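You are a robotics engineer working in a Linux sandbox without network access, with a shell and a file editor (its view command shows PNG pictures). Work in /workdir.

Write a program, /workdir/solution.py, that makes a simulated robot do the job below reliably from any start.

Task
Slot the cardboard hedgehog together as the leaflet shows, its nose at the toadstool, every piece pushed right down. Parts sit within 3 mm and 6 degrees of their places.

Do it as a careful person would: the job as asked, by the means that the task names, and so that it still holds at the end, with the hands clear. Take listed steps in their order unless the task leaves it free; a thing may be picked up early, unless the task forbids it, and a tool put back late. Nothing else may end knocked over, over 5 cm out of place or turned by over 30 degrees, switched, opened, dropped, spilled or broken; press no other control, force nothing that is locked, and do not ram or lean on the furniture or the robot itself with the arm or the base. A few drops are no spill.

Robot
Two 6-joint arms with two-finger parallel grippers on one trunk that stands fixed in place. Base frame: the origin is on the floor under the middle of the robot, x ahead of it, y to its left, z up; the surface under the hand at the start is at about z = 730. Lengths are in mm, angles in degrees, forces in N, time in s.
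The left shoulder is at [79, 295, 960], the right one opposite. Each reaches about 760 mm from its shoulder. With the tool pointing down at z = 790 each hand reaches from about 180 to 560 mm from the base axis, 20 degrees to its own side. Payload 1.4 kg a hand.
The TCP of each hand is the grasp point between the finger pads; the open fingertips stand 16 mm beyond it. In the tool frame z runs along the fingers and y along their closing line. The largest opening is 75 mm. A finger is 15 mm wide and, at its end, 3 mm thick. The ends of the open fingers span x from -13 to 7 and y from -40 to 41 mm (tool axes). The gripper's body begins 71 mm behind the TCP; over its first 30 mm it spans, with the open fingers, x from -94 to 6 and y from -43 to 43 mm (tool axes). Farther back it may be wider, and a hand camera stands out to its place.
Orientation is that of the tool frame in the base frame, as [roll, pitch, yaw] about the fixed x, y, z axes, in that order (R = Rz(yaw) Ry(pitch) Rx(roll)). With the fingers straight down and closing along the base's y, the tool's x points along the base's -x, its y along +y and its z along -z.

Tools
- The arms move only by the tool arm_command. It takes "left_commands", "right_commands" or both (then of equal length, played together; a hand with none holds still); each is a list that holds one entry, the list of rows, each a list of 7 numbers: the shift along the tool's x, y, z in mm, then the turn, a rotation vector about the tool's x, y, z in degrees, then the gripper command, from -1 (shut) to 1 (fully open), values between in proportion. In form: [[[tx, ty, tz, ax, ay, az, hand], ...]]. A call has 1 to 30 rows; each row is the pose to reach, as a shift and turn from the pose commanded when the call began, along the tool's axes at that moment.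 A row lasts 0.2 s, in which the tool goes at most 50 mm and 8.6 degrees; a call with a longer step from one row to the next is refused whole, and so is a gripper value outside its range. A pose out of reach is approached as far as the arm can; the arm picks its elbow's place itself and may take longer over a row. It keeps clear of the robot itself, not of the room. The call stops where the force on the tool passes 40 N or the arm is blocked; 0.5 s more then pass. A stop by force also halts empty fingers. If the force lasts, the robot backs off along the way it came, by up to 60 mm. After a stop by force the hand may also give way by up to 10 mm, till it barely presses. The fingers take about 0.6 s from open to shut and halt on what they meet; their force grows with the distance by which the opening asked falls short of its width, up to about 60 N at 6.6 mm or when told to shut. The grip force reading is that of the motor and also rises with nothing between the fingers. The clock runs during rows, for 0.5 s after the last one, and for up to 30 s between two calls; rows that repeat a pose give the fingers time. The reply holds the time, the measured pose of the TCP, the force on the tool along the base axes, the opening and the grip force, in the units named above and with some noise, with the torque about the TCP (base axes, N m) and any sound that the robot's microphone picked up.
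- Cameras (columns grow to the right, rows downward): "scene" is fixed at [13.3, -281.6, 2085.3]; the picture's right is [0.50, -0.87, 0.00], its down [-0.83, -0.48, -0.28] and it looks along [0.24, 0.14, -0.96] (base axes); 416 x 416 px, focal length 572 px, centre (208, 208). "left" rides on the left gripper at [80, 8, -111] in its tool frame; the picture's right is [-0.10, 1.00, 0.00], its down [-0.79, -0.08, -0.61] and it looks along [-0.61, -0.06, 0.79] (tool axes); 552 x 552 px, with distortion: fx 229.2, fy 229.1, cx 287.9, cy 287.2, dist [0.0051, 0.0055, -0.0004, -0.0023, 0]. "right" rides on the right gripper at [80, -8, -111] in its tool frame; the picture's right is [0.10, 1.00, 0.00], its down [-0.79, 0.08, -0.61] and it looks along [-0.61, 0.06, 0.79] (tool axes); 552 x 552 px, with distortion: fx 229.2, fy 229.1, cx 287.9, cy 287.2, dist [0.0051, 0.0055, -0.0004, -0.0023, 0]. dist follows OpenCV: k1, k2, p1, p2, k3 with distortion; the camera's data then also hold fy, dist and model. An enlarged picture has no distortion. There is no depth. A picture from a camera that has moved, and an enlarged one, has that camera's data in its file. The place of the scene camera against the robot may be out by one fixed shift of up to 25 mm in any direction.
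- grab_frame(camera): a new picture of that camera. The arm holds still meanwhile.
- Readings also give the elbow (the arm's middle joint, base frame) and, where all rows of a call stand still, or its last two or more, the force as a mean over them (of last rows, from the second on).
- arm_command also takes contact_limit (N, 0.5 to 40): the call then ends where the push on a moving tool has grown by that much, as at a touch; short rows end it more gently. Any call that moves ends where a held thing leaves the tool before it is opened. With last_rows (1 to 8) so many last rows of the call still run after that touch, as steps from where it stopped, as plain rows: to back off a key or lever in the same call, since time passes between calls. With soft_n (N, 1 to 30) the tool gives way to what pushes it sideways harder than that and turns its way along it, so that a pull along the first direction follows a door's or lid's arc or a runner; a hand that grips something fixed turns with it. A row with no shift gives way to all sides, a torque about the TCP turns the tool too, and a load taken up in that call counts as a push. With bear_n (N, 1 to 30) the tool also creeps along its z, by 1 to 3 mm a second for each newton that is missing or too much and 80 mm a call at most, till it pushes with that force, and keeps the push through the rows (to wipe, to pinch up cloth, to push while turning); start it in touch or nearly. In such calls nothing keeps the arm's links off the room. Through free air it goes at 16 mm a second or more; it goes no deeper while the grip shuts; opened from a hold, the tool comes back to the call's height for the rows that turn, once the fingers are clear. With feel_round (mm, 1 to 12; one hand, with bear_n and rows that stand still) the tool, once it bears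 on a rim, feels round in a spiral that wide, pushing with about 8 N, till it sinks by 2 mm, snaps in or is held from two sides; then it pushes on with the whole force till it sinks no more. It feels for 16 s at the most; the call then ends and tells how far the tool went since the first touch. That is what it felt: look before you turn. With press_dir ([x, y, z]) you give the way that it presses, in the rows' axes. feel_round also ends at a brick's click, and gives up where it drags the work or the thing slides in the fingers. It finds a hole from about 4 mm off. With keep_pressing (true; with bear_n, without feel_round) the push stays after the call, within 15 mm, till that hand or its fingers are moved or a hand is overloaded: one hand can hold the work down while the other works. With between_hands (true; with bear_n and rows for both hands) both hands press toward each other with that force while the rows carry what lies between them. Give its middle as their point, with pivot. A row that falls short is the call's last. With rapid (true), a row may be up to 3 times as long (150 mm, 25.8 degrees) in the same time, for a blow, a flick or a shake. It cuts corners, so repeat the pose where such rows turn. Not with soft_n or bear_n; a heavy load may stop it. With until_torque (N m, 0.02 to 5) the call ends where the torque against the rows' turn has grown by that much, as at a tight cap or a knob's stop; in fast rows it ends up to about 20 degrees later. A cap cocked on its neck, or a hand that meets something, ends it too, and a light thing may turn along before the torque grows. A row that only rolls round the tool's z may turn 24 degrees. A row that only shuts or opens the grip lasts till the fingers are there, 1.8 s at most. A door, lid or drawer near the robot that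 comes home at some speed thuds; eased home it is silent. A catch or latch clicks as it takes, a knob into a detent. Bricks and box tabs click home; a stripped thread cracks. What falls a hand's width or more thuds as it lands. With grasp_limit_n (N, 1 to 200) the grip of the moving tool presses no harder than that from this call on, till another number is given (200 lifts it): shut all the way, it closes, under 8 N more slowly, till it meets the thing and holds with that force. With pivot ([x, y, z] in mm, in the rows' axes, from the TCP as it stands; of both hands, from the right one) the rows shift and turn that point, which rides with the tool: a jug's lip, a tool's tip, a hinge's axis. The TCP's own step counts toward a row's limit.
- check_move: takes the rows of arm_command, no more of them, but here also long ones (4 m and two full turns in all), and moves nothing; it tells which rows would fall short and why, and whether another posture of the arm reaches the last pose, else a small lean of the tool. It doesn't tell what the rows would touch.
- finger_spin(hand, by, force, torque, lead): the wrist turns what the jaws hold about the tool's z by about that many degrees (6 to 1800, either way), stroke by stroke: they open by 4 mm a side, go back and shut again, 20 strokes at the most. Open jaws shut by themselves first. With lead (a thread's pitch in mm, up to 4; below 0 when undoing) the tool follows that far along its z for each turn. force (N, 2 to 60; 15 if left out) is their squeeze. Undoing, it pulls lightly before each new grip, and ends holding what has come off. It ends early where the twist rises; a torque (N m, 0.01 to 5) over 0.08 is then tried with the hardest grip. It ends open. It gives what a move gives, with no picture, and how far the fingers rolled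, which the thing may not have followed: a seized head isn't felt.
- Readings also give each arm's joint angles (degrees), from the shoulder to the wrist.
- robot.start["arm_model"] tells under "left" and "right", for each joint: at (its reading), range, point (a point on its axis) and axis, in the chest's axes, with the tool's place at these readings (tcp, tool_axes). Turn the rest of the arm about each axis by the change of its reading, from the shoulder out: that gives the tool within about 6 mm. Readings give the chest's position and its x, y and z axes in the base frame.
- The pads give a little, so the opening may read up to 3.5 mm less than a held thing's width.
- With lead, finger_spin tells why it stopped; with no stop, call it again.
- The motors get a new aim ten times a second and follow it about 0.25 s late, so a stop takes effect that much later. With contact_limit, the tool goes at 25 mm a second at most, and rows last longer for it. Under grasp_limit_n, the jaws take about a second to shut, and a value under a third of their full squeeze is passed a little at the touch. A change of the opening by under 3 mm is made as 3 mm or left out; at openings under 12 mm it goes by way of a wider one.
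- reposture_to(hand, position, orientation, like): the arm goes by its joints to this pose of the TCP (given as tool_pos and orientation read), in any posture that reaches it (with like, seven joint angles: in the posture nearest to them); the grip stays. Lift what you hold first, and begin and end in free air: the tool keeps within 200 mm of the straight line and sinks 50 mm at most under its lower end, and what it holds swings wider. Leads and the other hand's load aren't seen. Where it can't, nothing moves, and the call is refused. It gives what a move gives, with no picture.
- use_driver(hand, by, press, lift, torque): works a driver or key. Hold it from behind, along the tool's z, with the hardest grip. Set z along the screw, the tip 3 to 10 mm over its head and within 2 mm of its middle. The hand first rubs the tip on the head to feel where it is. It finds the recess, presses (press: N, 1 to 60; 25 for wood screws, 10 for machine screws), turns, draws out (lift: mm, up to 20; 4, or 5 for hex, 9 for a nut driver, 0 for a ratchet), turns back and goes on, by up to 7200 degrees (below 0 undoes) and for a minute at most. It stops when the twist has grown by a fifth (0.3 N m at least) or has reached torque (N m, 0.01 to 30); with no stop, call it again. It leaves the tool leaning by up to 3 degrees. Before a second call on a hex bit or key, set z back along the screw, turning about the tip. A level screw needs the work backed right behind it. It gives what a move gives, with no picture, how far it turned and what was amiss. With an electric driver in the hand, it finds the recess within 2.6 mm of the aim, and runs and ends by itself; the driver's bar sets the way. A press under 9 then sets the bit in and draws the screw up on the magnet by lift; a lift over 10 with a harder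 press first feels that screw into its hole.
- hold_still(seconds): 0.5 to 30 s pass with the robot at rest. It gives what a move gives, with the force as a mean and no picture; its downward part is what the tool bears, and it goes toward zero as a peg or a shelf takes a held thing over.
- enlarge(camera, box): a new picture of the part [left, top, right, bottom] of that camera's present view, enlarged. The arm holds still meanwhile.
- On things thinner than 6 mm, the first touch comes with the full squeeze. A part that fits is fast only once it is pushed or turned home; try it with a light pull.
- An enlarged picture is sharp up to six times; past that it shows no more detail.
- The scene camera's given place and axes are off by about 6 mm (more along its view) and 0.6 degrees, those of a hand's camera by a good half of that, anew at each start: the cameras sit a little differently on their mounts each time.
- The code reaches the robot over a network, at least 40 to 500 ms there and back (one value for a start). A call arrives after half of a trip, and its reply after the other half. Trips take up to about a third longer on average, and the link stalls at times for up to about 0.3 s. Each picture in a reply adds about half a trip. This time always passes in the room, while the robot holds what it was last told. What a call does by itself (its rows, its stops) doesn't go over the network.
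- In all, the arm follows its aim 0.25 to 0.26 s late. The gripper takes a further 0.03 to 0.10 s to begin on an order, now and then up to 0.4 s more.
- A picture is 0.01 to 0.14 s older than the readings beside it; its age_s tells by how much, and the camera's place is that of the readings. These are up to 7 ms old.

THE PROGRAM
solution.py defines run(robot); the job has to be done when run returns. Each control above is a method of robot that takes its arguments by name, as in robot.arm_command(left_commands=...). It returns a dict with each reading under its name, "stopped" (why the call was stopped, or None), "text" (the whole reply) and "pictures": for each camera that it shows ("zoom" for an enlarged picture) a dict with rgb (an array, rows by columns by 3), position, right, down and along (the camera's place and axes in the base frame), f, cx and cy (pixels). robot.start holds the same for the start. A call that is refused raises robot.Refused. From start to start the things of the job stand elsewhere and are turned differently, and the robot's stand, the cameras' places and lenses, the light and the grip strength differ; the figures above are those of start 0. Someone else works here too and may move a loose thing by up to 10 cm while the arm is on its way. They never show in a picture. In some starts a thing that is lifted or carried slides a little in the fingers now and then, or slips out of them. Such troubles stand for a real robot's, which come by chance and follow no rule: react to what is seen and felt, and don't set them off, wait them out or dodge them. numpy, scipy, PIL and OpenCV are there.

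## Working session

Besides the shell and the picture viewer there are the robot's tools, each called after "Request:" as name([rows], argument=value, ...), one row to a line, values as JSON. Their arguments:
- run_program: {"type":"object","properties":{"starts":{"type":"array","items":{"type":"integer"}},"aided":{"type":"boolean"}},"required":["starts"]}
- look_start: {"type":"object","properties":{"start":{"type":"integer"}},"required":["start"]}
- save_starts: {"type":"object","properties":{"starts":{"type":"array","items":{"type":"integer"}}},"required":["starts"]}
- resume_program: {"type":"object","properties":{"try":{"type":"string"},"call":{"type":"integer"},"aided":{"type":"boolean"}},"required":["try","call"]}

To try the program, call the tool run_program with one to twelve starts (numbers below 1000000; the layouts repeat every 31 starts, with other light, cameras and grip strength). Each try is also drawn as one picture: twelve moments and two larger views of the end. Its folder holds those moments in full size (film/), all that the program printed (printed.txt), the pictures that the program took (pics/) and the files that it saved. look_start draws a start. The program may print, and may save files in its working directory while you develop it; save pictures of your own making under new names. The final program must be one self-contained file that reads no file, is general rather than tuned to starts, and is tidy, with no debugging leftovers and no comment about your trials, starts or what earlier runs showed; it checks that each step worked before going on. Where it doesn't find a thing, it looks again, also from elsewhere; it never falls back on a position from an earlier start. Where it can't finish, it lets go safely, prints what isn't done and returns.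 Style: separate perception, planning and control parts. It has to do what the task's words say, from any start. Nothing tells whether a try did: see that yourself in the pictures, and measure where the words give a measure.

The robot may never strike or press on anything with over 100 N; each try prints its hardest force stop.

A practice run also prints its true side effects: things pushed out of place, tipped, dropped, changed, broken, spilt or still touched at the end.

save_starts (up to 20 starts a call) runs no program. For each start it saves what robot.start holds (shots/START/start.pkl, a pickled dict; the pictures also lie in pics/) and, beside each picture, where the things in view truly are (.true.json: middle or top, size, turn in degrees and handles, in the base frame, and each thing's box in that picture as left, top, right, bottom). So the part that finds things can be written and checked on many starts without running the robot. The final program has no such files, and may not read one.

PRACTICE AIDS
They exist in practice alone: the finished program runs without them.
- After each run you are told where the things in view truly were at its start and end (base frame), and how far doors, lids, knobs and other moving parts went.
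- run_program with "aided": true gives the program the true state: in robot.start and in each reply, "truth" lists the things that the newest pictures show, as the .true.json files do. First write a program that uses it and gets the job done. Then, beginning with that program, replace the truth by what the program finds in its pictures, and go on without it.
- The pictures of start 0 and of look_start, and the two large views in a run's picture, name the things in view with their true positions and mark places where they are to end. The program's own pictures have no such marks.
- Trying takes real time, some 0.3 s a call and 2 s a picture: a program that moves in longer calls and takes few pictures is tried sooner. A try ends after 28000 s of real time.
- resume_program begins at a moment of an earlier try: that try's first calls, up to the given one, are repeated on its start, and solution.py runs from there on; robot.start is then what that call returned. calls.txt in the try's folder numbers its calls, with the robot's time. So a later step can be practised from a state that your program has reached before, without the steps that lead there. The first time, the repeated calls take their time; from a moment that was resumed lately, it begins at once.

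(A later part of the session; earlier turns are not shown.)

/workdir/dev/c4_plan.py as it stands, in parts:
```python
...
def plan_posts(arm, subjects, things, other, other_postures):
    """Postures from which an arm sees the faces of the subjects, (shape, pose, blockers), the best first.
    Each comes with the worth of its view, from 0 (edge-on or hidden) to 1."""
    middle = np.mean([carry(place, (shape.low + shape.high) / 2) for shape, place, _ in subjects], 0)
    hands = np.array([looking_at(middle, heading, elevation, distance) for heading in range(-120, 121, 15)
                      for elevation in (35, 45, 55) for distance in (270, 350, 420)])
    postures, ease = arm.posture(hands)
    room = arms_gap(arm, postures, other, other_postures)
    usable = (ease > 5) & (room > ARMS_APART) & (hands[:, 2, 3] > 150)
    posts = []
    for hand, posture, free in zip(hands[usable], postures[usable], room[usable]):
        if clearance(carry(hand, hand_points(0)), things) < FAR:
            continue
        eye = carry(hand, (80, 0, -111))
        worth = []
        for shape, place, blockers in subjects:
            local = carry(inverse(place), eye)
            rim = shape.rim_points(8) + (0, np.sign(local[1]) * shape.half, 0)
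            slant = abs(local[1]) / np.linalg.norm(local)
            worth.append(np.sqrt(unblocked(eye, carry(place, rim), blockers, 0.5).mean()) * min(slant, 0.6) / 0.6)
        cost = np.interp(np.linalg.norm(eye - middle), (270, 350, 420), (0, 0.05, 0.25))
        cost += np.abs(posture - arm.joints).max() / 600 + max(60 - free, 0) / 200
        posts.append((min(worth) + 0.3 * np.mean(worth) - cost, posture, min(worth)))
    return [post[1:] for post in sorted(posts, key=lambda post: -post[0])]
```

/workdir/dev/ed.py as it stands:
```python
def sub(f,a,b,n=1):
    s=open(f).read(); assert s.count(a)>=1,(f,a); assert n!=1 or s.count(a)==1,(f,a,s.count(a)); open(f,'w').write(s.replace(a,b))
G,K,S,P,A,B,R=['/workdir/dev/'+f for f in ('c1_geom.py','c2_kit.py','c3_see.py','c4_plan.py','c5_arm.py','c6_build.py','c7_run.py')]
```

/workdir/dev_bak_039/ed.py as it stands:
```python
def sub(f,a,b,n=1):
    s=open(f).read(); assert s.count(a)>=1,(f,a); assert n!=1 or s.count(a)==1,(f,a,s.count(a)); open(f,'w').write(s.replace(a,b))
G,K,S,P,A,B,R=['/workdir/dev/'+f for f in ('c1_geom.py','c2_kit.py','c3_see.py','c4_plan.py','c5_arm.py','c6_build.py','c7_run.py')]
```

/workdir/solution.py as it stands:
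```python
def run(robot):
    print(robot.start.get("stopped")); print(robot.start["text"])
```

```bash
cd /workdir && pkill -f dry.py; grep -v "| ok | \[\] |" dry2.txt | cut -c1-250 | head -20; cat dev/dry5.py | head -40; cat dev/c6_build.py
```

```text
039_start237978 | 213 | [400, -75] | FAIL there is no place to watch from | [('red rib', 'there is no place to watch from'), ('red rib', 'there is no place to watch from'), ('red rib', 'there is no place to watch from'), ('red rib', 'there is no plac
035_start500031 | 242 | [450, -75] | FAIL there is no place to watch from | [('red rib', 'there is no place to watch from'), ('red rib', 'there is no place to watch from'), ('red rib', 'there is no place to watch from'), ('red rib', 'there is no plac
039_start485028 | 252 | [525, -100] | FAIL there is no place to watch from | [('red rib', 'there is no place to watch from'), ('red rib', 'there is no place to watch from'), ('red rib', 'there is no place to watch from'), ('red rib', 'there is no pla
from dry import *
for d,s in zip(sys.argv[1::2],sys.argv[2::2]): print(*[str(x).replace('np.float64','') for x in one((f'/workdir/runs/{d}/ck_0.pkl',int(s)))],sep=' | ')

# ======================================================================================
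# Control: the job
# ======================================================================================

AROUND_PLINTH = rectangle(-15, 0, 85, 140, 10)
LEAN = 8.0
GOOD_VIEW = 0.5
AHEAD = (450, 0, 750)  # Where the search for the plinth begins, in the base frame.


class Builder:
    """Gets both arms' bearings, keeps track of the scene, and has the leaflet's seats filled."""

    def __init__(self, robot):
        self.arms = [Arm(robot, side, pose(AHEAD)) for side in ("left", "right")]
        self.scene = Scene()

    def other(self, arm):
        return self.arms[arm is self.arms[0]]

    def hands(self):
        return [part for arm in self.arms for part in hand_parts(arm.hand, arm.opening)]

    def look(self, arm, focus=None):
        """Takes a picture, and corrects the arm's calibration and the plinth's place by it.
        Gives the picture, or None if it doesn't show where it was taken."""
        scene, view, doubt = self.scene, arm.picture(focus), min(arm.calibration.doubt(arm.joints), 30)
        guess = view.pose  #DEV
        fix = locate_camera(view, doubt, scene.plinth, scene.plinth_spread, scene.on_mat() + self.hands())
        if not fix:
            LOG(arm.side, 'look UNSOUND', round(doubt,1))
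            keep(f'bad{len(OUT):03d}',view,(guess,doubt,scene.plinth,scene.plinth_spread,scene.on_mat() + self.hands()))
            return None if focus is None else self.look(arm)
        LOG(arm.side, 'look', gap(guess, view.pose).round(1), 'doubt', round(doubt,1), round(np.linalg.norm(carry(guess,(0,-130,270))-carry(view.pose,(0,-130,270))),1), fix.rim_count, fix.grid_count, round(fix.rim_agreement,2), round(fix.grid_agreement,2), gap(np.eye(4), fix.plinth)[[0,1,5]].round(1))
        arm.calibration.learn(arm.joints, view.pose)
        scene.move_plinth(fix.plinth, fix.spread)
        return view

    def look_at_plinth(self, arm):
        return self.look(arm, carry(self.scene.plinth, AROUND_PLINTH))

    def go(self, arm, posture, width=None, piece=None):
        """Takes an arm to a posture, round the things and the other arm."""
        body = hand_points(max(arm.opening, width or 0))
        if piece:
            body = np.r_[body, carry(inverse(arm.hand) @ piece.pose, piece.shape.rim_points(5))]
        path = plan_route(arm, posture, body, self.scene.things(but=piece), self.other(arm))
        if path is None:
            raise Trouble(f"the {arm.side} arm finds no free way")
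        arm.travel(path, width)

    def park(self, arm, piece=None):
        if np.abs(arm.joints - arm.PARKING).max() > 2:
            self.go(arm, arm.PARKING, piece=piece)

    def search_plinth(self, arm):
        """Looks from several places till the plinth is in a picture. Gives that picture, with its pose
        taken from the plinth, and where the plinth stands in the arm's kit frame."""
        for x, y in ((20, 40), (20, -100), (20, 200), (-80, 40), (120, 40)):
            self.go(arm, plan_overview(arm, (x, y * arm.outward, 0), 64), 75)
            view = arm.picture()
            guess = view.pose
            fixes = [camera_by_plinth(view, guess, 30, pose(rotation=(0, 0, yaw))) for yaw in (0, 180)]
            fix = max(fixes, key=lambda f: f.rim_count)
            LOG('search', arm.side, x, y, fix[3:], gap(guess, fix.camera).round(1), arm.joints.round())
            if fix.rim_count > 220 and fix.rim_agreement > 0.8:
                view.pose = inverse(fix.plinth) @ fix.camera
                return view, guess @ inverse(view.pose)
        raise Trouble("the plinth is nowhere to be seen")

    def find_bearings(self, arm):
        """Ties an arm's calibration to the kit. The first arm to do so also lays the kit frame on the mat's grid."""
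        scene = self.scene
        view, seen_at = self.search_plinth(arm)
        arm.gains = white_balance(view)
        view.tint(arm.gains)
        first = scene.plinth_spread is None
        if first:
            scene.move_plinth(pose((*-grid_crossing(view), 0)), np.array([1.5, 1.5, 0.5]))
        origin = level(seen_at) @ inverse(scene.plinth)
        for shifted in self.arms if first else [arm]:
            shifted.shift_frame(origin)
        arm.calibration.learn(arm.joints, scene.plinth @ view.pose)
        if not self.look(arm):
            raise Trouble("the mat's grid can't be made out")

    def gauge_fingers(self, arm):
        """Finds where the fingers truly are before the arm's camera, with the bright plinth behind them."""
        for x in (-60, -45, -75):
            self.go(arm, arm.posture(facing(self.scene.plinth[:3, 3] + (x, 30 * arm.outward, 130), 0, 10))[0], 75)
            self.look(arm)
            focus = carry(arm.hand, finger_edges(75)[0])
            shots = [(arm.picture(focus), arm.opening)]
            arm.grip(24)
            fingers, share = locate_fingers(shots + [(arm.picture(focus), arm.opening)], arm.fingers)
            LOG('fingers',gap(arm.fingers,fingers).round(2),share)
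            if share > 0.6:
                arm.fingers = fingers
                return
        raise Trouble(f"the {arm.side} fingers can't be made out")

    def overviews(self, arm, shift):
        """Pictures from above one half of the mat, each with what the hands hide in it."""
        sights = []
        for y, elevation in ((40, 78), (40, 48), (130, 64), (220, 64), (310, 64)):
            self.go(arm, plan_overview(arm, (-60, (y + shift) * arm.outward, 0), elevation - abs(shift) / 5), 75)
            sights.append((self.look(arm), self.hands()))
        self.park(arm)
        return [sight for sight in sights if sight[0]]

    def survey(self):
        """Finds the pieces that are still to be fitted; looks from further places while any is missing."""
        scene, sights = self.scene, []
        wanted, last_seen = scene.missing(), [(piece.name, piece.pose) for piece in scene.pieces]
        for shift in (0, 45, -30):
            for arm in self.arms:
                sights += self.overviews(arm, shift)
            built = [(PLINTH, scene.plinth)] + [(piece.shape, piece.pose) for piece in scene.pieces if piece.seated]
            found, left_over = recognise(wanted, sights, built, last_seen)
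            LOG('survey', len(sights), len(found), [(n, gap(np.eye(4), inverse(scene.plinth) @ p)[[0,1,5]].round().astype(int).tolist()) for n, p in found])
            for k,(v,bl) in enumerate(sights): keep(f'ov_{len(OUT):03d}',v,(scene.plinth,bl))
            if len(found) == len(wanted):
                break
        scene.set_out(found)
        scene.surroundings = [(DECK[0], inverse(between(*(arm.calibration.kit for arm in self.arms), 0.5)) @ DECK[1])]
        if len(found) < len(wanted):  # A missing piece may stand on any footprint that is left over.
            scene.surroundings += [(block(length + 10, 10, 80), place) for place, length, _ in left_over]

    def measure(self, piece, arms, spread, shifts=()):
        """Refines a piece's pose by close-ups, trying it also as shifted along its own axes.
        Gives the share of its outline that each picture showed."""
        corners = carry(piece.pose, piece.shape.rim_points(20))
        sights = [(arm.picture(corners), self.scene.things(but=piece) + self.hands()) for arm in arms]
        before = piece.pose  #DEV
        fits = [locate_piece(piece.shape, sights, piece.pose @ pose(shift), spread) for shift in ((0, 0, 0), *shifts)]
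        piece.pose, shares = max(fits, key=lambda fit: sum(fit[1]) + 0.12 * (fit is fits[0]))
        LOG('measure', piece.name, gap(np.eye(4), inverse(before) @ piece.pose).round(1), np.round(shares, 2), [(gap(np.eye(4), inverse(before) @ p)[:3].round(1).tolist(), np.round(s, 2).tolist()) for p, s in fits if np.abs(gap(p, piece.pose)[:3]).max() > 1])
        for k,(v,bl) in enumerate(sights): keep(f'{len(OUT):03d}_{piece.name}',v,(piece.name,piece.pose,before,spread,bl))
        return shares

    def get_ready(self):
        for arm in self.arms:
            self.park(arm)
        for arm in self.arms:
            self.find_bearings(arm)
            self.park(arm)
        self.survey()
        for arm in self.arms:
            self.gauge_fingers(arm)
            self.park(arm)

    def plan(self, seats):
        name = seats[0].name
        pieces = [piece for piece in self.scene.pieces if piece.name == name and not piece.seated]
        if not pieces:
            raise Trouble(f"no {name} stands on the mat")
        plan = plan_step(pieces, seats, self.arms, self.scene)[0]
        if plan.arm is None:
            raise Trouble(f"there is no room to grip the {name}")
        LOG('=====', plan.piece.name, plan.arm.side, round(plan.score,1), carry(plan.grip,(0,0,16)).round(), plan.grip[:3,2].round(2))
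        return plan

    def fill(self, seats):
        """Fills the first of the seats that are left in a step of the leaflet. After a mishap it starts afresh."""
        for tries_left in (3, 2, 1, 0):
            fitting = None
            try:
                plan = self.plan(seats)
                detour = plan_detour(plan, self.arms, self.scene) if tries_left > 1 else None
                fitting = Fitting(self, detour or plan)
                if detour:
                    LOG('DETOUR', detour.arm.side, round(detour.score,1), detour.seat.pose[:3,3].round(), detour.grip[:3,2].round(2))
                    fitting.move_over()
                    fitting = Fitting(self, self.plan(seats))
                return fitting.run()
            except Trouble as trouble:
                LOG('MISHAP', trouble)
                if fitting:
                    fitting.abandon()
                if not tries_left:
                    raise
                print(f"Trying again, because {trouble}.")
            self.withdraw()
            self.scene.doubt_plinth(3.0)
            self.survey()

    def withdraw(self):
        """Parks both arms, the one further from the plinth first unless the other is in its way."""
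        near, far = sorted(self.arms, key=lambda arm: np.linalg.norm(arm.hand[:3, 3]))
        with suppress(Trouble):
            self.park(far)
        self.park(near)
        self.park(far)


class Fitting:
    """The way of one piece from its holder to its seat: one arm carries it while the other watches."""

    def __init__(self, builder, plan):
        self.builder, self.scene = builder, builder.scene
        self.piece, self.seat, self.arm, self.grip = plan.piece, plan.seat, plan.arm, plan.grip
        self.watcher = builder.other(plan.arm)
        self.home, self.engaged = plan.piece.pose, False

    @property
    def target(self):
        return self.scene.plinth @ self.seat.pose

    def offset(self):
        """Where the held piece is in its seat's frame, as the hand tells it."""
        self.piece.pose = self.arm.hand @ inverse(self.grip)
        return gap(np.eye(4), inverse(self.target) @ self.piece.pose)

    def sense(self):
        self.offset()
        self.builder.look(self.arm)
        LOG('  at', self.offset().round(1), self.arm.force)
        return self.offset()

    def steer(self, keys):
        """Takes the held piece through (pose, force) pairs in its seat's frame."""
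        self.arm.trace([self.target @ place @ self.grip for place, _ in keys],
                       [self.target[:3, :3] @ force for _, force in keys], inverse(self.grip)[:3, 3])
        LOG('  steered', self.offset().round(1), self.arm.force)
        return self.offset()

    def post_watcher(self, sweep, least_worth=0.0, elsewhere=False):
        """Stands the idle arm where it sees the piece go in and keeps clear of the working arm's postures 'sweep'.
        Tells whether there is such a place with a view that is good enough."""
        watcher, shape, things = self.watcher, self.piece.shape, self.scene.things(but=self.piece)
        hover = raised(self.target, self.seat.depth + 16)
        subjects = [(shape, hover, things + hand_parts(hover @ self.grip, CARD)), (shape, self.target, things)]
        posts = [post for post, worth in plan_posts(watcher, subjects, self.scene.things(), self.arm, sweep)
                 if worth >= least_worth and not (elsewhere and np.abs(post - watcher.joints).max() < 15)]
        for posture in posts[:6]:
            path = plan_route(watcher, posture, hand_points(watcher.opening), self.scene.things(), self.arm)
            if path is not None:
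                watcher.travel(path, width=OPEN_TO_LEAVE)
                LOG('post', watcher.side, watcher.hand[:3,3].round(), watcher.hand[:3,2].round(2), watcher.joints.round())
                self.builder.look(watcher)
                return True
        return False

    def take(self):
        """Picks the piece up from where it stands."""
        builder, arm, piece = self.builder, self.arm, self.piece
        builder.go(arm, arm.posture(raised(piece.pose, 45) @ self.grip)[0], OPEN_TO_TAKE)
        builder.look(arm)
        spread = [1.2, 1, 0.3, 1, 0.3, min(1.2, 60 / piece.shape.high[0])]
        if builder.measure(piece, [arm], spread, [(0, 2, 0), (0, -2, 0)])[0] < 0.25:
            raise Trouble(f"the {piece.name} isn't seen where it stood")
        self.engaged = True
        arm.move(raised(piece.pose, 8) @ self.grip, pace=10)
        builder.look(arm)
        arm.move(piece.pose @ self.grip, pace=4)
        arm.pinch()
        if not arm.holds_card:
            raise Trouble(f"the fingers missed the {piece.name}")
        builder.look(arm)
        LOG('took', gap(self.grip, inverse(piece.pose) @ arm.hand).round(1), arm.opening, arm.force)
        self.grip = held_flat(inverse(piece.pose) @ arm.hand)
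        arm.move(raised(arm.hand, 35), pace=5)
        self.confirm_hold()

    def confirm_hold(self):
        if not self.arm.holds_card:
            raise Trouble(f"the {self.piece.name} has slipped out of the fingers")

    def bring(self):
        """Carries the piece to just above its seat."""
        self.offset()
        hover = raised(self.target, self.seat.depth + 16)
        self.builder.go(self.arm, self.arm.posture(hover @ self.grip)[0], piece=self.piece)
        self.offset()

    def check_grip(self):
        """Measures how the piece sits in the fingers, and where the plinth is; tells whether that worked."""
        self.confirm_hold()
        self.scene.doubt_plinth(1.0)
        self.builder.look_at_plinth(self.watcher)
        for slide in (2, 6):
            self.sense()
            shares = self.builder.measure(self.piece, [self.watcher, self.arm], [slide, 0.5, slide, 0.3, slide, 0.3])
            if shares[0] > 0.35 and shares[1] > 0.2:
                self.grip = inverse(self.piece.pose) @ self.arm.hand
                return True
        self.offset()
        return False

    def enter_tabs(self, shove):
        """Tabs have no lead-in across the card. So the piece leans, dips one edge into the slot, slides that
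        edge on to the slot's wall, where it drops in, and only then stands up."""
        depth, body, things = self.seat.depth, hand_points(CARD), self.scene.things(but=self.piece)

        def leaning(way, y, z, lean=LEAN):
            return pose((0, y, z), (-way * lean, 0, 0))

        def room(way):
            hand = self.target @ leaning(way, 0, depth - 4) @ self.grip
            ease = self.arm.posture(hand)[1]
            return clearance(carry(hand, body), things) + min(ease, 10) + ease / 100

        way = max((1, -1), key=room)
        self.line_up(leaning(way, -1.5 * way, depth + 4))
        self.glide(leaning(way, -1.5 * way, depth + 0.5))
        at = self.steer([(leaning(way, way * (3.5 * k - 1.5), depth - 1.5 * k), (0, way * shove * k, -push))
                         for k in (0, 0.35, 0.7, 1, 1) for push in (0.5, 0.5, 2, 2)])
        wags = 0.6 * np.sin(np.arange(10) * np.pi / 3)
        return self.steer([(leaning(way, way * (1 - k), at[2] * (1 - k), LEAN * max(1 - 1.5 * k, 0)),
                            (wag, way * shove * (1 - k), -2)) for k, wag in zip(np.linspace(0.1, 1, 10), wags)])

    def glide(self, place):
        """Moves the held piece freely to a pose in its seat's frame."""
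        self.arm.move(self.target @ place @ self.grip, pace=3)
        LOG('  glided', place[:3,3].round(1), self.offset().round(1), self.arm.force)
        return self.offset()

    def line_up(self, place):
        """Brings the held piece to a pose in its seat's frame, as closely as the arm allows."""
        for _ in range(5):
            for _ in range(3):
                if np.abs(self.glide(place)[:2] - place[:2, 3]).max() < 0.7:
                    break
            if np.abs(self.sense()[:2] - place[:2, 3]).max() < 1.1:
                break

    def enter_slots(self, aside):
        """Crossing slots have flared mouths, which guide the piece on its way straight down. 'aside' shifts
        the aim along the card. Where the piece catches, it circles under a light push, but not on an overhang:
        there any push tips the hedgehog and carries the slot outward, so the aim lies a little that way."""
        depth, outward = self.seat.depth, 0.6 * overhang(self.seat.pose)
        circle = [(x, y, -1) for x, y in arc(aside, 0, 2.5, range(0, 721, 60))] + [(aside, 0, -2)]
        self.line_up(pose((aside, outward, depth + 4)))
        for height in np.linspace(depth - 3, 2, round(depth / 6)):
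            at = self.glide(pose((aside, outward, height)))
            if at[2] > height + 3 and outward:
                at = self.glide(pose((aside, outward, height)))
            elif at[2] > height + 3:
                at = self.steer([(pose((x, y, at[2] + z)), (0, 0, -1)) for x, y, z in circle])
            if at[2] > height + 3:
                break
        return at

    def push_home(self, at):
        """Pushes the piece down where it has entered; tells whether it sits right down.
        On an overhang it only has to be well into its slots, and its own weight does the rest."""
        if self.seat.pose[2, 3] > PLINTH_TOP and overhang(self.seat.pose):
            at = self.sense()
            return at[2] < 5 and abs(at[1]) < 2
        self.steer([(pose((*at[:2], at[2] * share)), (0, 0, -push))
                    for share, push in ((0.5, 1.5), (0, 1.5), (0, 3.5), (0, 3.5))])
        self.scene.doubt_plinth(2.0)
        at = self.sense()
        self.steer([(pose(at[:3]), (0, 0, -push)) for push in (2, 0.5)])
        return -4.5 < at[2] < 2 and np.abs(at[:2]).max() < 5

    def insert(self):
        """Gets the held piece down into its seat, lifting it and measuring afresh where that fails."""
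        depth = self.seat.depth
        for attempt, aside in enumerate((0, 0, 2.5, -2.5, 0)):
            if not self.check_grip():
                LOG('REPOST')
                sweep = self.arm.posture(np.array([self.piece.pose, self.target]) @ self.grip)[0]
                self.post_watcher(sweep, elsewhere=True)
                continue
            at = self.enter_tabs(0.9 + 0.3 * attempt) if self.seat.pose[2, 3] < PLINTH_TOP else self.enter_slots(aside)
            if at[2] < depth / 2 and self.push_home(at):
                return
            LOG('RETRY')
            self.scene.doubt_plinth(3.0)
            self.lift_clear()
        raise Trouble(f"the {self.piece.name} won't go in")

    def lift_clear(self):
        lift = self.seat.depth + 14 - self.offset()[2]
        if lift > 2:
            self.arm.move(raised(self.arm.hand, lift), pace=4)
            self.offset()

    def let_go(self):
        """Opens the fingers so that they keep clear of both the piece and its neighbours, and lifts the hand off."""
        things = self.scene.things(but=self.piece)

        def room(width):
            return min((width - CARD) / 2, clearance(carry(self.arm.hand, hand_points(width)), things))

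        self.arm.grip(max((OPEN_TO_LEAVE, 16, 20), key=room))
        self.arm.move(raised(self.arm.hand, 45), pace=7)
        self.engaged = False

    def sits_right(self):
        """Looks whether the piece, now free, is right down in its seat."""
        self.piece.pose = self.target
        self.scene.doubt_plinth(1.0)
        self.builder.look_at_plinth(self.watcher)
        self.builder.look(self.arm)
        self.piece.pose = self.target
        shares = self.builder.measure(self.piece, [self.watcher, self.arm], [0.7, 0.5, 2, 0.7, 1, 0.5], [(0, 0, 6)])
        off = gap(self.target, self.piece.pose)
        LOG('SITS', self.piece.name, off.round(1), np.round(shares, 2))
        return max(shares) > 0.25 and off[2] < 3 and np.abs(off[3:]).max() < 6

    def run(self):
        """Fits the piece. Where the carrying arm's way leaves the watcher no good view, that one comes after it.
        A piece that doesn't sit right once it is free is taken up and fitted again."""
        arm, piece = self.arm, self.piece
        stations = [piece.pose, raised(piece.pose, 60), raised(self.target, self.seat.depth + 40), self.target]
        stations = arm.posture(np.array(stations) @ self.grip)[0]
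        posted = self.post_watcher(joint_path([arm.joints, stations[1], *stations], 8), GOOD_VIEW)
        if not posted:
            self.builder.park(self.watcher)
        for _ in range(3):
            self.take()
            self.bring()
            posted = posted or self.post_watcher(joint_path([arm.joints, stations[-1]], 8))
            if not posted:
                raise Trouble("there is no place to watch from")
            try:
                self.insert()
            except Trouble:
                if arm.holds_card:
                    raise
            self.let_go()
            if self.sits_right():
                piece.pose, piece.seated = self.target, True
                return
        raise Trouble(f"the {piece.name} doesn't sit right")

    def set_down(self):
        """Stands the held piece in the holder that is its seat for now."""
        self.bring()
        for attempt in range(4):
            self.lift_clear()
            self.sense()
            if self.enter_tabs(1.5 + 0.5 * attempt)[2] < HOLDER_HEIGHT / 2:
                break
        self.let_go()
        self.piece.pose = self.target

    def move_over(self):
        """Takes the piece from its holder to another."""
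        self.builder.park(self.watcher)
        self.take()
        self.set_down()

    def lay_down(self):
        """Lowers the held piece till it all but touches what lies beneath it, and lets go."""
        self.offset()
        body = np.r_[carry(self.arm.hand, hand_points(CARD)), carry(self.piece.pose, self.piece.shape.rim_points(5))]
        drops = np.arange(2.0, 400, 2)
        free = clearance(body - drops[:, None, None] * (0, 0, 1), self.scene.things(but=self.piece)) > 2
        self.arm.move(raised(self.arm.hand, 2 - drops[free.argmin()]), pace=10)
        self.let_go()

    def abandon(self):
        """Frees the hand after a mishap. A piece that it holds goes back into its holder, if need be by way
        of the arm's parking place; failing that, it is laid down."""
        for attempt in range(3):
            with suppress(Trouble):
                if self.arm.holds_card:
                    self.lift_clear()
                    self.builder.park(self.watcher)
                    if attempt:
                        self.builder.park(self.arm, self.piece)
                    self.seat = self.scene.holder_seat(self.piece.name, self.home)
                    self.set_down()
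                elif self.engaged:
                    self.let_go()
        if self.arm.holds_card:
            self.lay_down()
        self.piece.pose = self.home


def held_flat(grip):
    """The grip with the piece lying flat between the pads."""
    across = grip[:3, 1] * np.sign(grip[1, 1])
    return pose(grip[:3, 3] * (1, 0, 1), turn(np.degrees(np.cross(across, (0, 1, 0)))) @ grip[:3, :3])
```

```bash
cd /workdir && cat dev/c5_arm.py dev/c7_run.py dev/mk.sh dev/t3.py; cat dev/h.py | head -80
```

```text
# ======================================================================================
# Control: one arm
# ======================================================================================


class Trouble(Exception):
    """A step did not work."""


class Calibration:
    """Where an arm's camera truly is in the kit frame at given motor angles. The unknowns are the
    joints' offsets, the camera's seat and the kit's place; every located picture refines them."""
    SPREAD = np.array([2.5] * 6 + [4, 4, 4, 0.5, 0.5, 0.5, 25, 25, 8, 0.2, 0.2, 4])

    def __init__(self, chain, seat, kit):
        self.chain, self.nominal_seat, self.nominal_kit = chain, seat, kit
        self.sightings = []
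        self.values, self.covariance = np.zeros(18), np.diag(self.SPREAD ** 2)
        self.offsets, self.seat, self.kit = self.unpacked(self.values)

    def unpacked(self, values):
        return values[:6], nudged(self.nominal_seat, values[6:12]), nudged(self.nominal_kit, values[12:])

    def camera(self, joints):
        return inverse(self.kit) @ self.chain.links(joints + self.offsets)[0] @ self.seat

    def joints(self, camera, near, limits):
        """The motor angles that put the camera at a pose, and by how much they miss it."""
        tool = self.kit @ camera @ inverse(self.seat)
        joints, miss = self.chain.solve(tool, near + self.offsets, limits + self.offsets[:, None])
        return joints - self.offsets, miss

    def model(self, values, postures):
        offsets, seat, kit = self.unpacked(values)
        return inverse(kit) @ self.chain.links(postures + offsets)[0] @ seat

    def learn(self, joints, camera):
        """Refits the model, and lets the camera's seat take up what is left over at this posture."""
        self.sightings = [s for s in self.sightings if np.abs(s[0] - joints).max() > 6][-19:] + [(joints, camera)]
        postures, cameras = map(np.array, zip(*self.sightings))
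        self.values, _, self.covariance = robust_fit(
            lambda values: (gap(self.model(values, postures), cameras) * [1, 1, 1, 5, 5, 5]).ravel(),
            18, 2.0, self.SPREAD, self.values, rounds=3)
        self.offsets, self.seat, self.kit = self.unpacked(self.values)
        self.seat = self.seat @ inverse(self.camera(joints)) @ camera

    def doubt(self, joints):
        """By how many mm what the camera sees at this posture may be out of place."""
        postures = np.array([self.sightings[-1][0], joints])
        back = np.linalg.inv(self.model(self.values, postures))
        spots = np.array([carry(back @ self.model(self.values + error, postures), [(0, -130, 270)])
                          for error in np.linalg.cholesky(self.covariance).T])
        return 3 + 1.5 * np.linalg.norm(spots[:, 1] - spots[:, 0])


class Arm:
    """Moves an arm's hand to poses in the kit frame, and takes its pictures."""
    STIFFNESS = np.radians([80, 80, 80, 10, 10, 10]) * 1000
    FRICTION = np.array([0.17, 0.2, 0.1, 0.1, 0.15, 0.15])
    PLAY = 0.1
    STRAIGHT_ELBOW = 22.0
    PARKING = np.array([-25.0, 0, 105, 60, 90, 0])

    def __init__(self, robot, side, kit):
        self.robot, self.side = robot, side
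        self.chain = Chain(robot.start, side)
        self.limits = self.chain.limits + [2, -2]
        self.limits[2, 0] = self.STRAIGHT_ELBOW
        self.heading, self.bias, self.slack = np.zeros(6), np.zeros(6), 0.0
        self.note(robot.start)
        self.aim, self.width = self.joints, self.opening
        self.lens = View(robot.start["pictures"][side])
        self.mount = inverse(self.tool) @ self.lens.reported
        self.outward = 1 if side == "left" else -1
        self.calibration = Calibration(self.chain, self.mount, kit)
        self.fingers = inverse(self.mount)
        self.gains = 1

    def note(self, reply):
        """Takes in the readings; those of the tool's pose are finer than those of the joints."""
        rotation = Rotation.from_euler("xyz", reply[self.side + "_orientation"], degrees=True).as_matrix()
        self.tool = pose(reply[self.side + "_tool_pos"], rotation)
        rough = np.array(reply[self.side + "_joint angles"])[self.chain.used]
        self.joints = self.chain.solve(self.tool, rough, self.chain.limits + [-5, 5])[0]
        self.joints[0] += self.slack
        self.opening = reply[self.side + "_opening"]
        self.force = reply[self.side + "_wrist_force"]  #DEV

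    def hand_at(self, joints):
        return self.calibration.camera(joints) @ self.fingers

    @property
    def hand(self):
        return self.hand_at(self.joints)

    def posture(self, hands, near=None):
        """The joint angles for hand poses, and how well they keep from the limits (negative: out of reach).
        A nearly straight elbow counts most, because the hand then follows the motors poorly."""
        if near is None:
            towards = (self.calibration.kit @ hands)[..., :3, 3] - self.chain.points[0]
            near = np.tile([0.0, 40, 80, 45, 90, 0], hands.shape[:-2] + (1,))
            near[..., 0] = -self.outward * np.degrees(np.arctan2(towards[..., 1], towards[..., 0]))
        joints, miss = self.calibration.joints(hands @ inverse(self.fingers), near, self.limits)
        unsure = 2 * self.calibration.offsets
        above = (joints - self.limits[:, 0] + np.minimum(unsure, 0)) * (1, 1, 0.3, 1, 1, 1)
        below = self.limits[:, 1] - joints - np.maximum(unsure, 0)
        return joints, np.maximum(np.minimum(above, below).min(-1), 0) - miss

    def balls(self, joints):
        """Spheres that cover the arm in the base frame: centres and radii."""
        tool, _, points = self.chain.links(joints)
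        shoulder, elbow, wrist = (points[..., k, None, :] for k in (1, 2, 3))
        shares = np.linspace(0.2, 1, 5)[:, None]
        hand = carry(tool, [(-44, 0, -165), (-44, 0, -100), (65, 0, -120), (-18, 0, -38), (0, 0, 0)])
        centres = np.concatenate([shoulder + shares * (elbow - shoulder), elbow + shares * (wrist - elbow), hand], -2)
        return centres, np.array([45] * 10 + [50, 68, 48, 45, 20])

    def play(self, aims, widths=None):
        """Sends the motors through postures, one for each row, with the fingers at the widths."""
        widths = np.broadcast_to(np.minimum(self.width if widths is None else widths, 75), len(aims))
        for first in range(0, len(aims), 30):
            part, openings = np.array(aims[first:first + 30]), widths[first:first + 30]
            steps = inverse(self.chain.links(self.aim)[0]) @ self.chain.links(part)[0]
            rows = np.c_[steps[:, :3, 3], turn_of(steps[:, :3, :3]), openings / 37.5 - 1]
            try:
                reply = self.robot.arm_command(**{self.side + "_commands": [rows.tolist()]})
            except self.robot.Refused as reason:
                raise Trouble(f"a move of the {self.side} arm was refused: {reason}") from reason
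            self.note(reply)
            self.aim, self.width = part[-1], openings[-1]
            LOG('     J', self.side[0], len(part), self.joints.round(1), (self.aim - self.joints).round(1), np.round(self.force))
            if reply["stopped"] or np.abs(self.aim - self.joints).max() > 9:
                LOG('STOPPED', reply["stopped"], (self.aim - self.joints).round(1))
                self.aim = self.joints
                raise Trouble(f"the {self.side} arm was held up ({reply['stopped'] or 'it lags behind its aim'})")

    def follow(self, postures, width=None, bends=None, rest=1):
        """Goes through postures, each aimed a little beyond to overcome the joints' friction.
        What a move without load falls short is added to the aims that follow."""
        aims = []
        for step, posture in zip(np.diff([self.joints, *postures], axis=0), postures):
            self.heading = np.clip(self.heading + 16 * step, -1, 1)
            self.slack = np.clip(self.slack - step[0], -self.PLAY, self.PLAY)
            aims.append(posture + self.bias + self.heading * self.FRICTION)
        aims = list(np.array(aims) + (0 if bends is None else bends))
        self.play(self.within_row_limits(aims) + aims[-1:] * rest, width)
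        if bends is None:
            if np.abs(self.aim - self.bias - self.joints).max() > 1:
                self.play([self.aim] * 3)
            self.bias = np.clip(0.9 * self.bias + 0.4 * np.clip(postures[-1] - self.joints, -0.6, 0.6), -1.5, 1.5)

    def within_row_limits(self, aims):
        rows, last = [], self.aim
        for aim in aims:
            step = gap(*self.chain.links(np.array([last, aim]))[0])
            count = int(max(np.linalg.norm(step[:3]) / 42, np.linalg.norm(step[3:]) / 7.5)) + 1
            rows += [last + (aim - last) * k / count for k in range(1, count + 1)]
            last = aim
        return rows

    def trace(self, hands, forces=None, point=None, width=None, rest=1):
        """Takes the hand through poses. It pushes with the forces, through a point fixed to the hand."""
        hands = np.array(hands)
        postures, ease = self.posture(hands, self.joints)
        if ease.min() < -3:
            raise Trouble(f"the {self.side} arm can't reach far enough")
        bends = None
        if forces is not None:
            to_base = self.calibration.kit[:3, :3].T
            forces, levers = np.array(forces, float) @ to_base, hands[:, :3, :3] @ point @ to_base
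            wrenches = np.c_[np.degrees(forces), np.cross(levers, forces)]
            bends = (wrenches[:, None] @ self.chain.forward(postures)[1])[:, 0] / self.STIFFNESS
        self.follow(postures, width, bends, rest)

    def move(self, goal, pace=25.0, width=None, rest=1):
        """Moves the hand in a straight line, by 'pace' mm a row."""
        start = self.hand
        step = gap(start, goal)
        count = int(max(np.linalg.norm(step[:3]) / pace, np.linalg.norm(step[3:]) / 6)) + 1
        self.trace([between(start, goal, k / count) for k in range(1, count + 1)], width=width, rest=rest)

    def travel(self, path, width=None):
        """Runs along a planned route, slowly at both ends."""
        steps = gap(*(self.hand_at(part) for part in (path[:-1], path[1:])))
        sizes = np.maximum(np.linalg.norm(steps[:, :3], axis=1), 5 * np.linalg.norm(steps[:, 3:], axis=1))
        length = np.r_[0, np.cumsum(sizes + 1e-6)]
        shares = np.linspace(0, 1, int(length[-1] / 22) + 3)[1:]
        marks = length[-1] * (shares - 0.7 * np.sin(2 * np.pi * shares) / (2 * np.pi))
        self.follow(np.stack([np.interp(marks, length, column) for column in path.T], 1), width)

    def grip(self, width):
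        self.play([self.aim] * 5, width)

    def pinch(self):
        """Shuts the fingers in stages, so that the arm has time to centre itself on the card."""
        self.play([self.aim] * 8, [15, 11.5, 8, 4.5, 0, 0, 0, 0])

    @property
    def holds_card(self):
        return self.width == 0 and 2.5 < self.opening < 6.5

    def shift_frame(self, origin):
        """Starts the calibration afresh, in a kit frame that stands at the pose 'origin' in the present one."""
        self.calibration = Calibration(self.chain, self.mount, self.calibration.kit @ origin)

    def picture(self, focus=None):
        """A picture, enlarged on the points 'focus' if given, with the camera's pose as the calibration has it."""
        if focus is None:
            view = View(self.robot.grab_frame(camera=self.side)["pictures"][self.side])
        else:
            pixels = np.clip(self.lens.project(focus, self.calibration.camera(self.joints))[0], 0, self.lens.size)
            half = np.clip(np.ptp(pixels, axis=0).max() / 2 + 12, 46, 170)
            middle = np.clip((pixels.min(0) + pixels.max(0)) / 2, half, self.lens.size - half)
            box = np.r_[middle - half, middle + half].tolist()
            view = View(self.robot.enlarge(camera=self.side, box=box)["pictures"]["zoom"])
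        view.pose = self.calibration.camera(self.joints)
        view.tint(self.gains)
        return view



def run(robot):
    builder = Builder(robot)
    try:
        builder.get_ready()
        for seats in LEAFLET:
            for k in range(len(seats)):
                builder.fill(seats[k:])
    except Trouble as trouble:
        print(f"Stopped, because {trouble}.")
    try:
        builder.withdraw()
    except Trouble as trouble:
        print(f"The hands are not parked, because {trouble}.")
    missing = builder.scene.missing()
    print("Not fitted: " + ", ".join(missing) if missing else "The hedgehog is complete.")
#!/bin/bash
cd /workdir; cat dev/c[0-9]_*.py "$@" > solution.py; python3 -m py_compile solution.py

_run=run
_fill=Builder.fill
def _f(self,seats):
    checkpoint(str(sum(p.seated for p in self.scene.pieces)),self.arms[0].robot,self)
    return _fill(self,seats)
Builder.fill=_f
def run(robot):
  try:
    if RESUME:
        robot,b=restore(robot,RESUME)
        todo=[seats[k:] for seats in LEAFLET for k in range(len(seats))]
        for seats in todo[sum(p.seated for p in b.scene.pieces):LAST]: b.fill(seats)
        b.withdraw()
    else: _run(Tap(robot))
  finally:
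    dump(); sys.stdout.flush()
RESUME=None
LAST=99
import pickle, glob, os, time, sys
np.set_printoptions(suppress=True,linewidth=170)
class Tap:
    def __init__(s,robot,n=0): s.r=robot; s.n=n; s.start=robot.start; s.Refused=robot.Refused
    def __getattr__(s,name):
        if name.startswith('__') or name=='r': raise AttributeError(name)
        f=getattr(s.r,name)
        def g(**k):
            s.n+=1
            return f(**k)
        return g
    def __getstate__(s): return dict(n=s.n)
def checkpoint(name,tap,state):
    import copyreg
    for c in list(globals().values()):
        if isinstance(c,type) and c.__module__==Tap.__module__: pass
    class P(pickle.Pickler):
        def persistent_id(self,o):
            if isinstance(o,type) and globals().get(o.__name__) is o: return ('cls',o.__name__)
            if isinstance(o,Slab):
                for k,v in SHAPES.items():
                    if v is o: return ('shape',k)
    P(open(f'ck_{name}.pkl','wb')).dump((tap,state)); LOG('CK',name,'call',tap.n)
def restore(robot,path):
    class U(pickle.Unpickler):
        def persistent_load(self,p): return globals()[p[1]] if p[0]=='cls' else SHAPES[p[1]]
    tap,state=U(open(path,'rb')).load(); tap.r=robot; tap.start=robot.start; tap.Refused=robot.Refused
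    return tap,state
OUT={}
def keep(name,v,extra=None):
    OUT[name]=dict(rgb=v.rgb.astype(np.uint8),pose=v.pose,focal=v.focal,centre=v.centre,dist=v.distortion,extra=extra)
def plain(o):
    if isinstance(o,Slab): return ('slab',o.outline,o.half*2)
    if isinstance(o,dict): return {k:plain(v) for k,v in o.items()}
    if isinstance(o,(list,tuple)): return [plain(v) for v in o]
    return o
def dump(): pickle.dump(plain(OUT),open('out.pkl','wb'))
View0={}
def watch(o,point,size):
    px=View0[o.side].project(np.array(point))[0]; h=size*229/np.linalg.norm(point-View0[o.side].pose[:3,3])/2
    return o.zoom([px[0]-h,px[1]-h,px[0]+h,px[1]+h])
KP=np.radians([80,80,80,10,10,10])*1000
def give(a,q,hand,point,force):
    tool,J=a.chain.forward(q)
    M=np.cross(np.asarray(point)-hand[:3,3],force)
    return (np.degrees(J[:3].T@np.asarray(force,float))+J[3:].T@M)/KP
_LF=[]
def LOG(*a):
    if not _LF: _LF.append(open('log.txt','w'))
    print(*[str(x).replace('np.int64','').replace('np.float64','') for x in a],file=_LF[0],flush=True)
```

```bash
cd /workdir && sed -i 's/(270, 350, 420), (0, 0.05, 0.25))/(270, 350, 420), (0, 0.05, 0.45))/' dev/c4_plan.py && grep -n "0.45))" dev/c4_plan.py && cd dev && timeout 500 python3 dry5.py 039_start237978 213 035_start500031 242 039_start485028 252 | cut -c1-400; cd .. && dev/mk.sh dev/h.py dev/t3.py && wc -l solution.py; python3 -c "
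import random
r=random.SystemRandom()
used=set()
out=[]
while len(out)<11:
    n=r.randrange(1000,1000000)
    if n%31 not in used: used.add(n%31); out.append(n)
print(out,[n%31 for n in out])"
```

```text
228:        cost = np.interp(np.linalg.norm(eye - middle), (270, 350, 420), (0, 0.05, 0.45))
039_start237978 | 213 | [400, -75] | ok | [] | ((33.5), 'leg arch', 'left') | ((53.9), 'brown rib', 'right') | ((16.0), 'apple', 'right') | 2 | 31 | ((0.55), 'orange rib', 8) | far 7 late 1
035_start500031 | 242 | [450, -75] | ok | [] | ((38.9), 'leg arch', 'left') | ((44.2), 'brown rib', 'right') | ((14.6), 'apple', 'right') | 1 | 24 | ((0.55), 'orange rib', 9) | far 7 late 1
039_start485028 | 252 | [525, -100] | ok | [] | ((40.6), 'yellow rib', 'left') | ((42.0), 'toadstool', 'right') | ((11.3), 'apple', 'right') | 0 | 28 | ((0.53), 'orange rib', 4) | far 2 late 1
1831 solution.py
[458407, 46555, 637808, 275734, 135208, 716716, 179453, 742313, 762381, 580311, 937425] [10, 24, 14, 20, 17, 27, 25, 18, 29, 22, 16]
```

```bash
cd /workdir/dev && cat > e46.py <<'E'
from ed import *
sub(P,'''        cost = np.interp(np.linalg.norm(eye - middle), (270, 350, 420), (0, 0.05, 0.45))
        cost += np.abs(posture - arm.joints).max() / 600 + max(60 - free, 0) / 200
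''','''        worth = np.array(worth) * np.interp(np.linalg.norm(eye - middle), (270, 350, 420), (1, 1, 0.45))
        cost = np.linalg.norm(eye - middle) / 1600 + np.abs(posture - arm.joints).max() / 600 + max(60 - free, 0) / 200
''')
sub(P,'''from 0 (edge-on or hidden) to 1''','''from 0 (edge-on, hidden or far off) to 1''')
E
PYTHONPATH=. python3 e46.py && sed -i 's/(270, 350, 420), (1, 1, 0.45))/(350, 420), (1, 0.45))/' c4_plan.py && tail -8 c4_plan.py && timeout 550 python3 dry5.py 039_start237978 213 035_start500031 242 039_start485028 252 | cut -c1-400
```

```text
            rim = shape.rim_points(8) + (0, np.sign(local[1]) * shape.half, 0)
            slant = abs(local[1]) / np.linalg.norm(local)
            worth.append(np.sqrt(unblocked(eye, carry(place, rim), blockers, 0.5).mean()) * min(slant, 0.6) / 0.6)
        worth = np.array(worth) * np.interp(np.linalg.norm(eye - middle), (350, 420), (1, 0.45))
        cost = np.linalg.norm(eye - middle) / 1600 + np.abs(posture - arm.joints).max() / 600 + max(60 - free, 0) / 200
        posts.append((min(worth) + 0.3 * np.mean(worth) - cost, posture, min(worth)))
    return [post[1:] for post in sorted(posts, key=lambda post: -post[0])]

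039_start237978 | 213 | [400, -75] | ok | [] | ((32.4), 'yellow rib', 'left') | ((53.9), 'brown rib', 'right') | ((16.0), 'apple', 'right') | 2 | 40 | ((0.26), 'red rib', 5) | far 2 late 8
035_start500031 | 242 | [450, -75] | ok | [] | ((30.3), 'toadstool', 'left') | ((44.2), 'brown rib', 'right') | ((14.6), 'apple', 'right') | 1 | 29 | ((0.26), 'red rib', 3) | far 3 late 9
039_start485028 | 252 | [525, -100] | ok | [] | ((40.6), 'yellow rib', 'left') | ((41.0), 'apple', 'left') | ((11.3), 'apple', 'right') | 0 | 28 | ((0.26), 'red rib', 4) | far 1 late 4
```

```bash
cd /workdir && dev/mk.sh dev/h.py dev/t3.py && wc -l solution.py
```

```text
1831 solution.py
```

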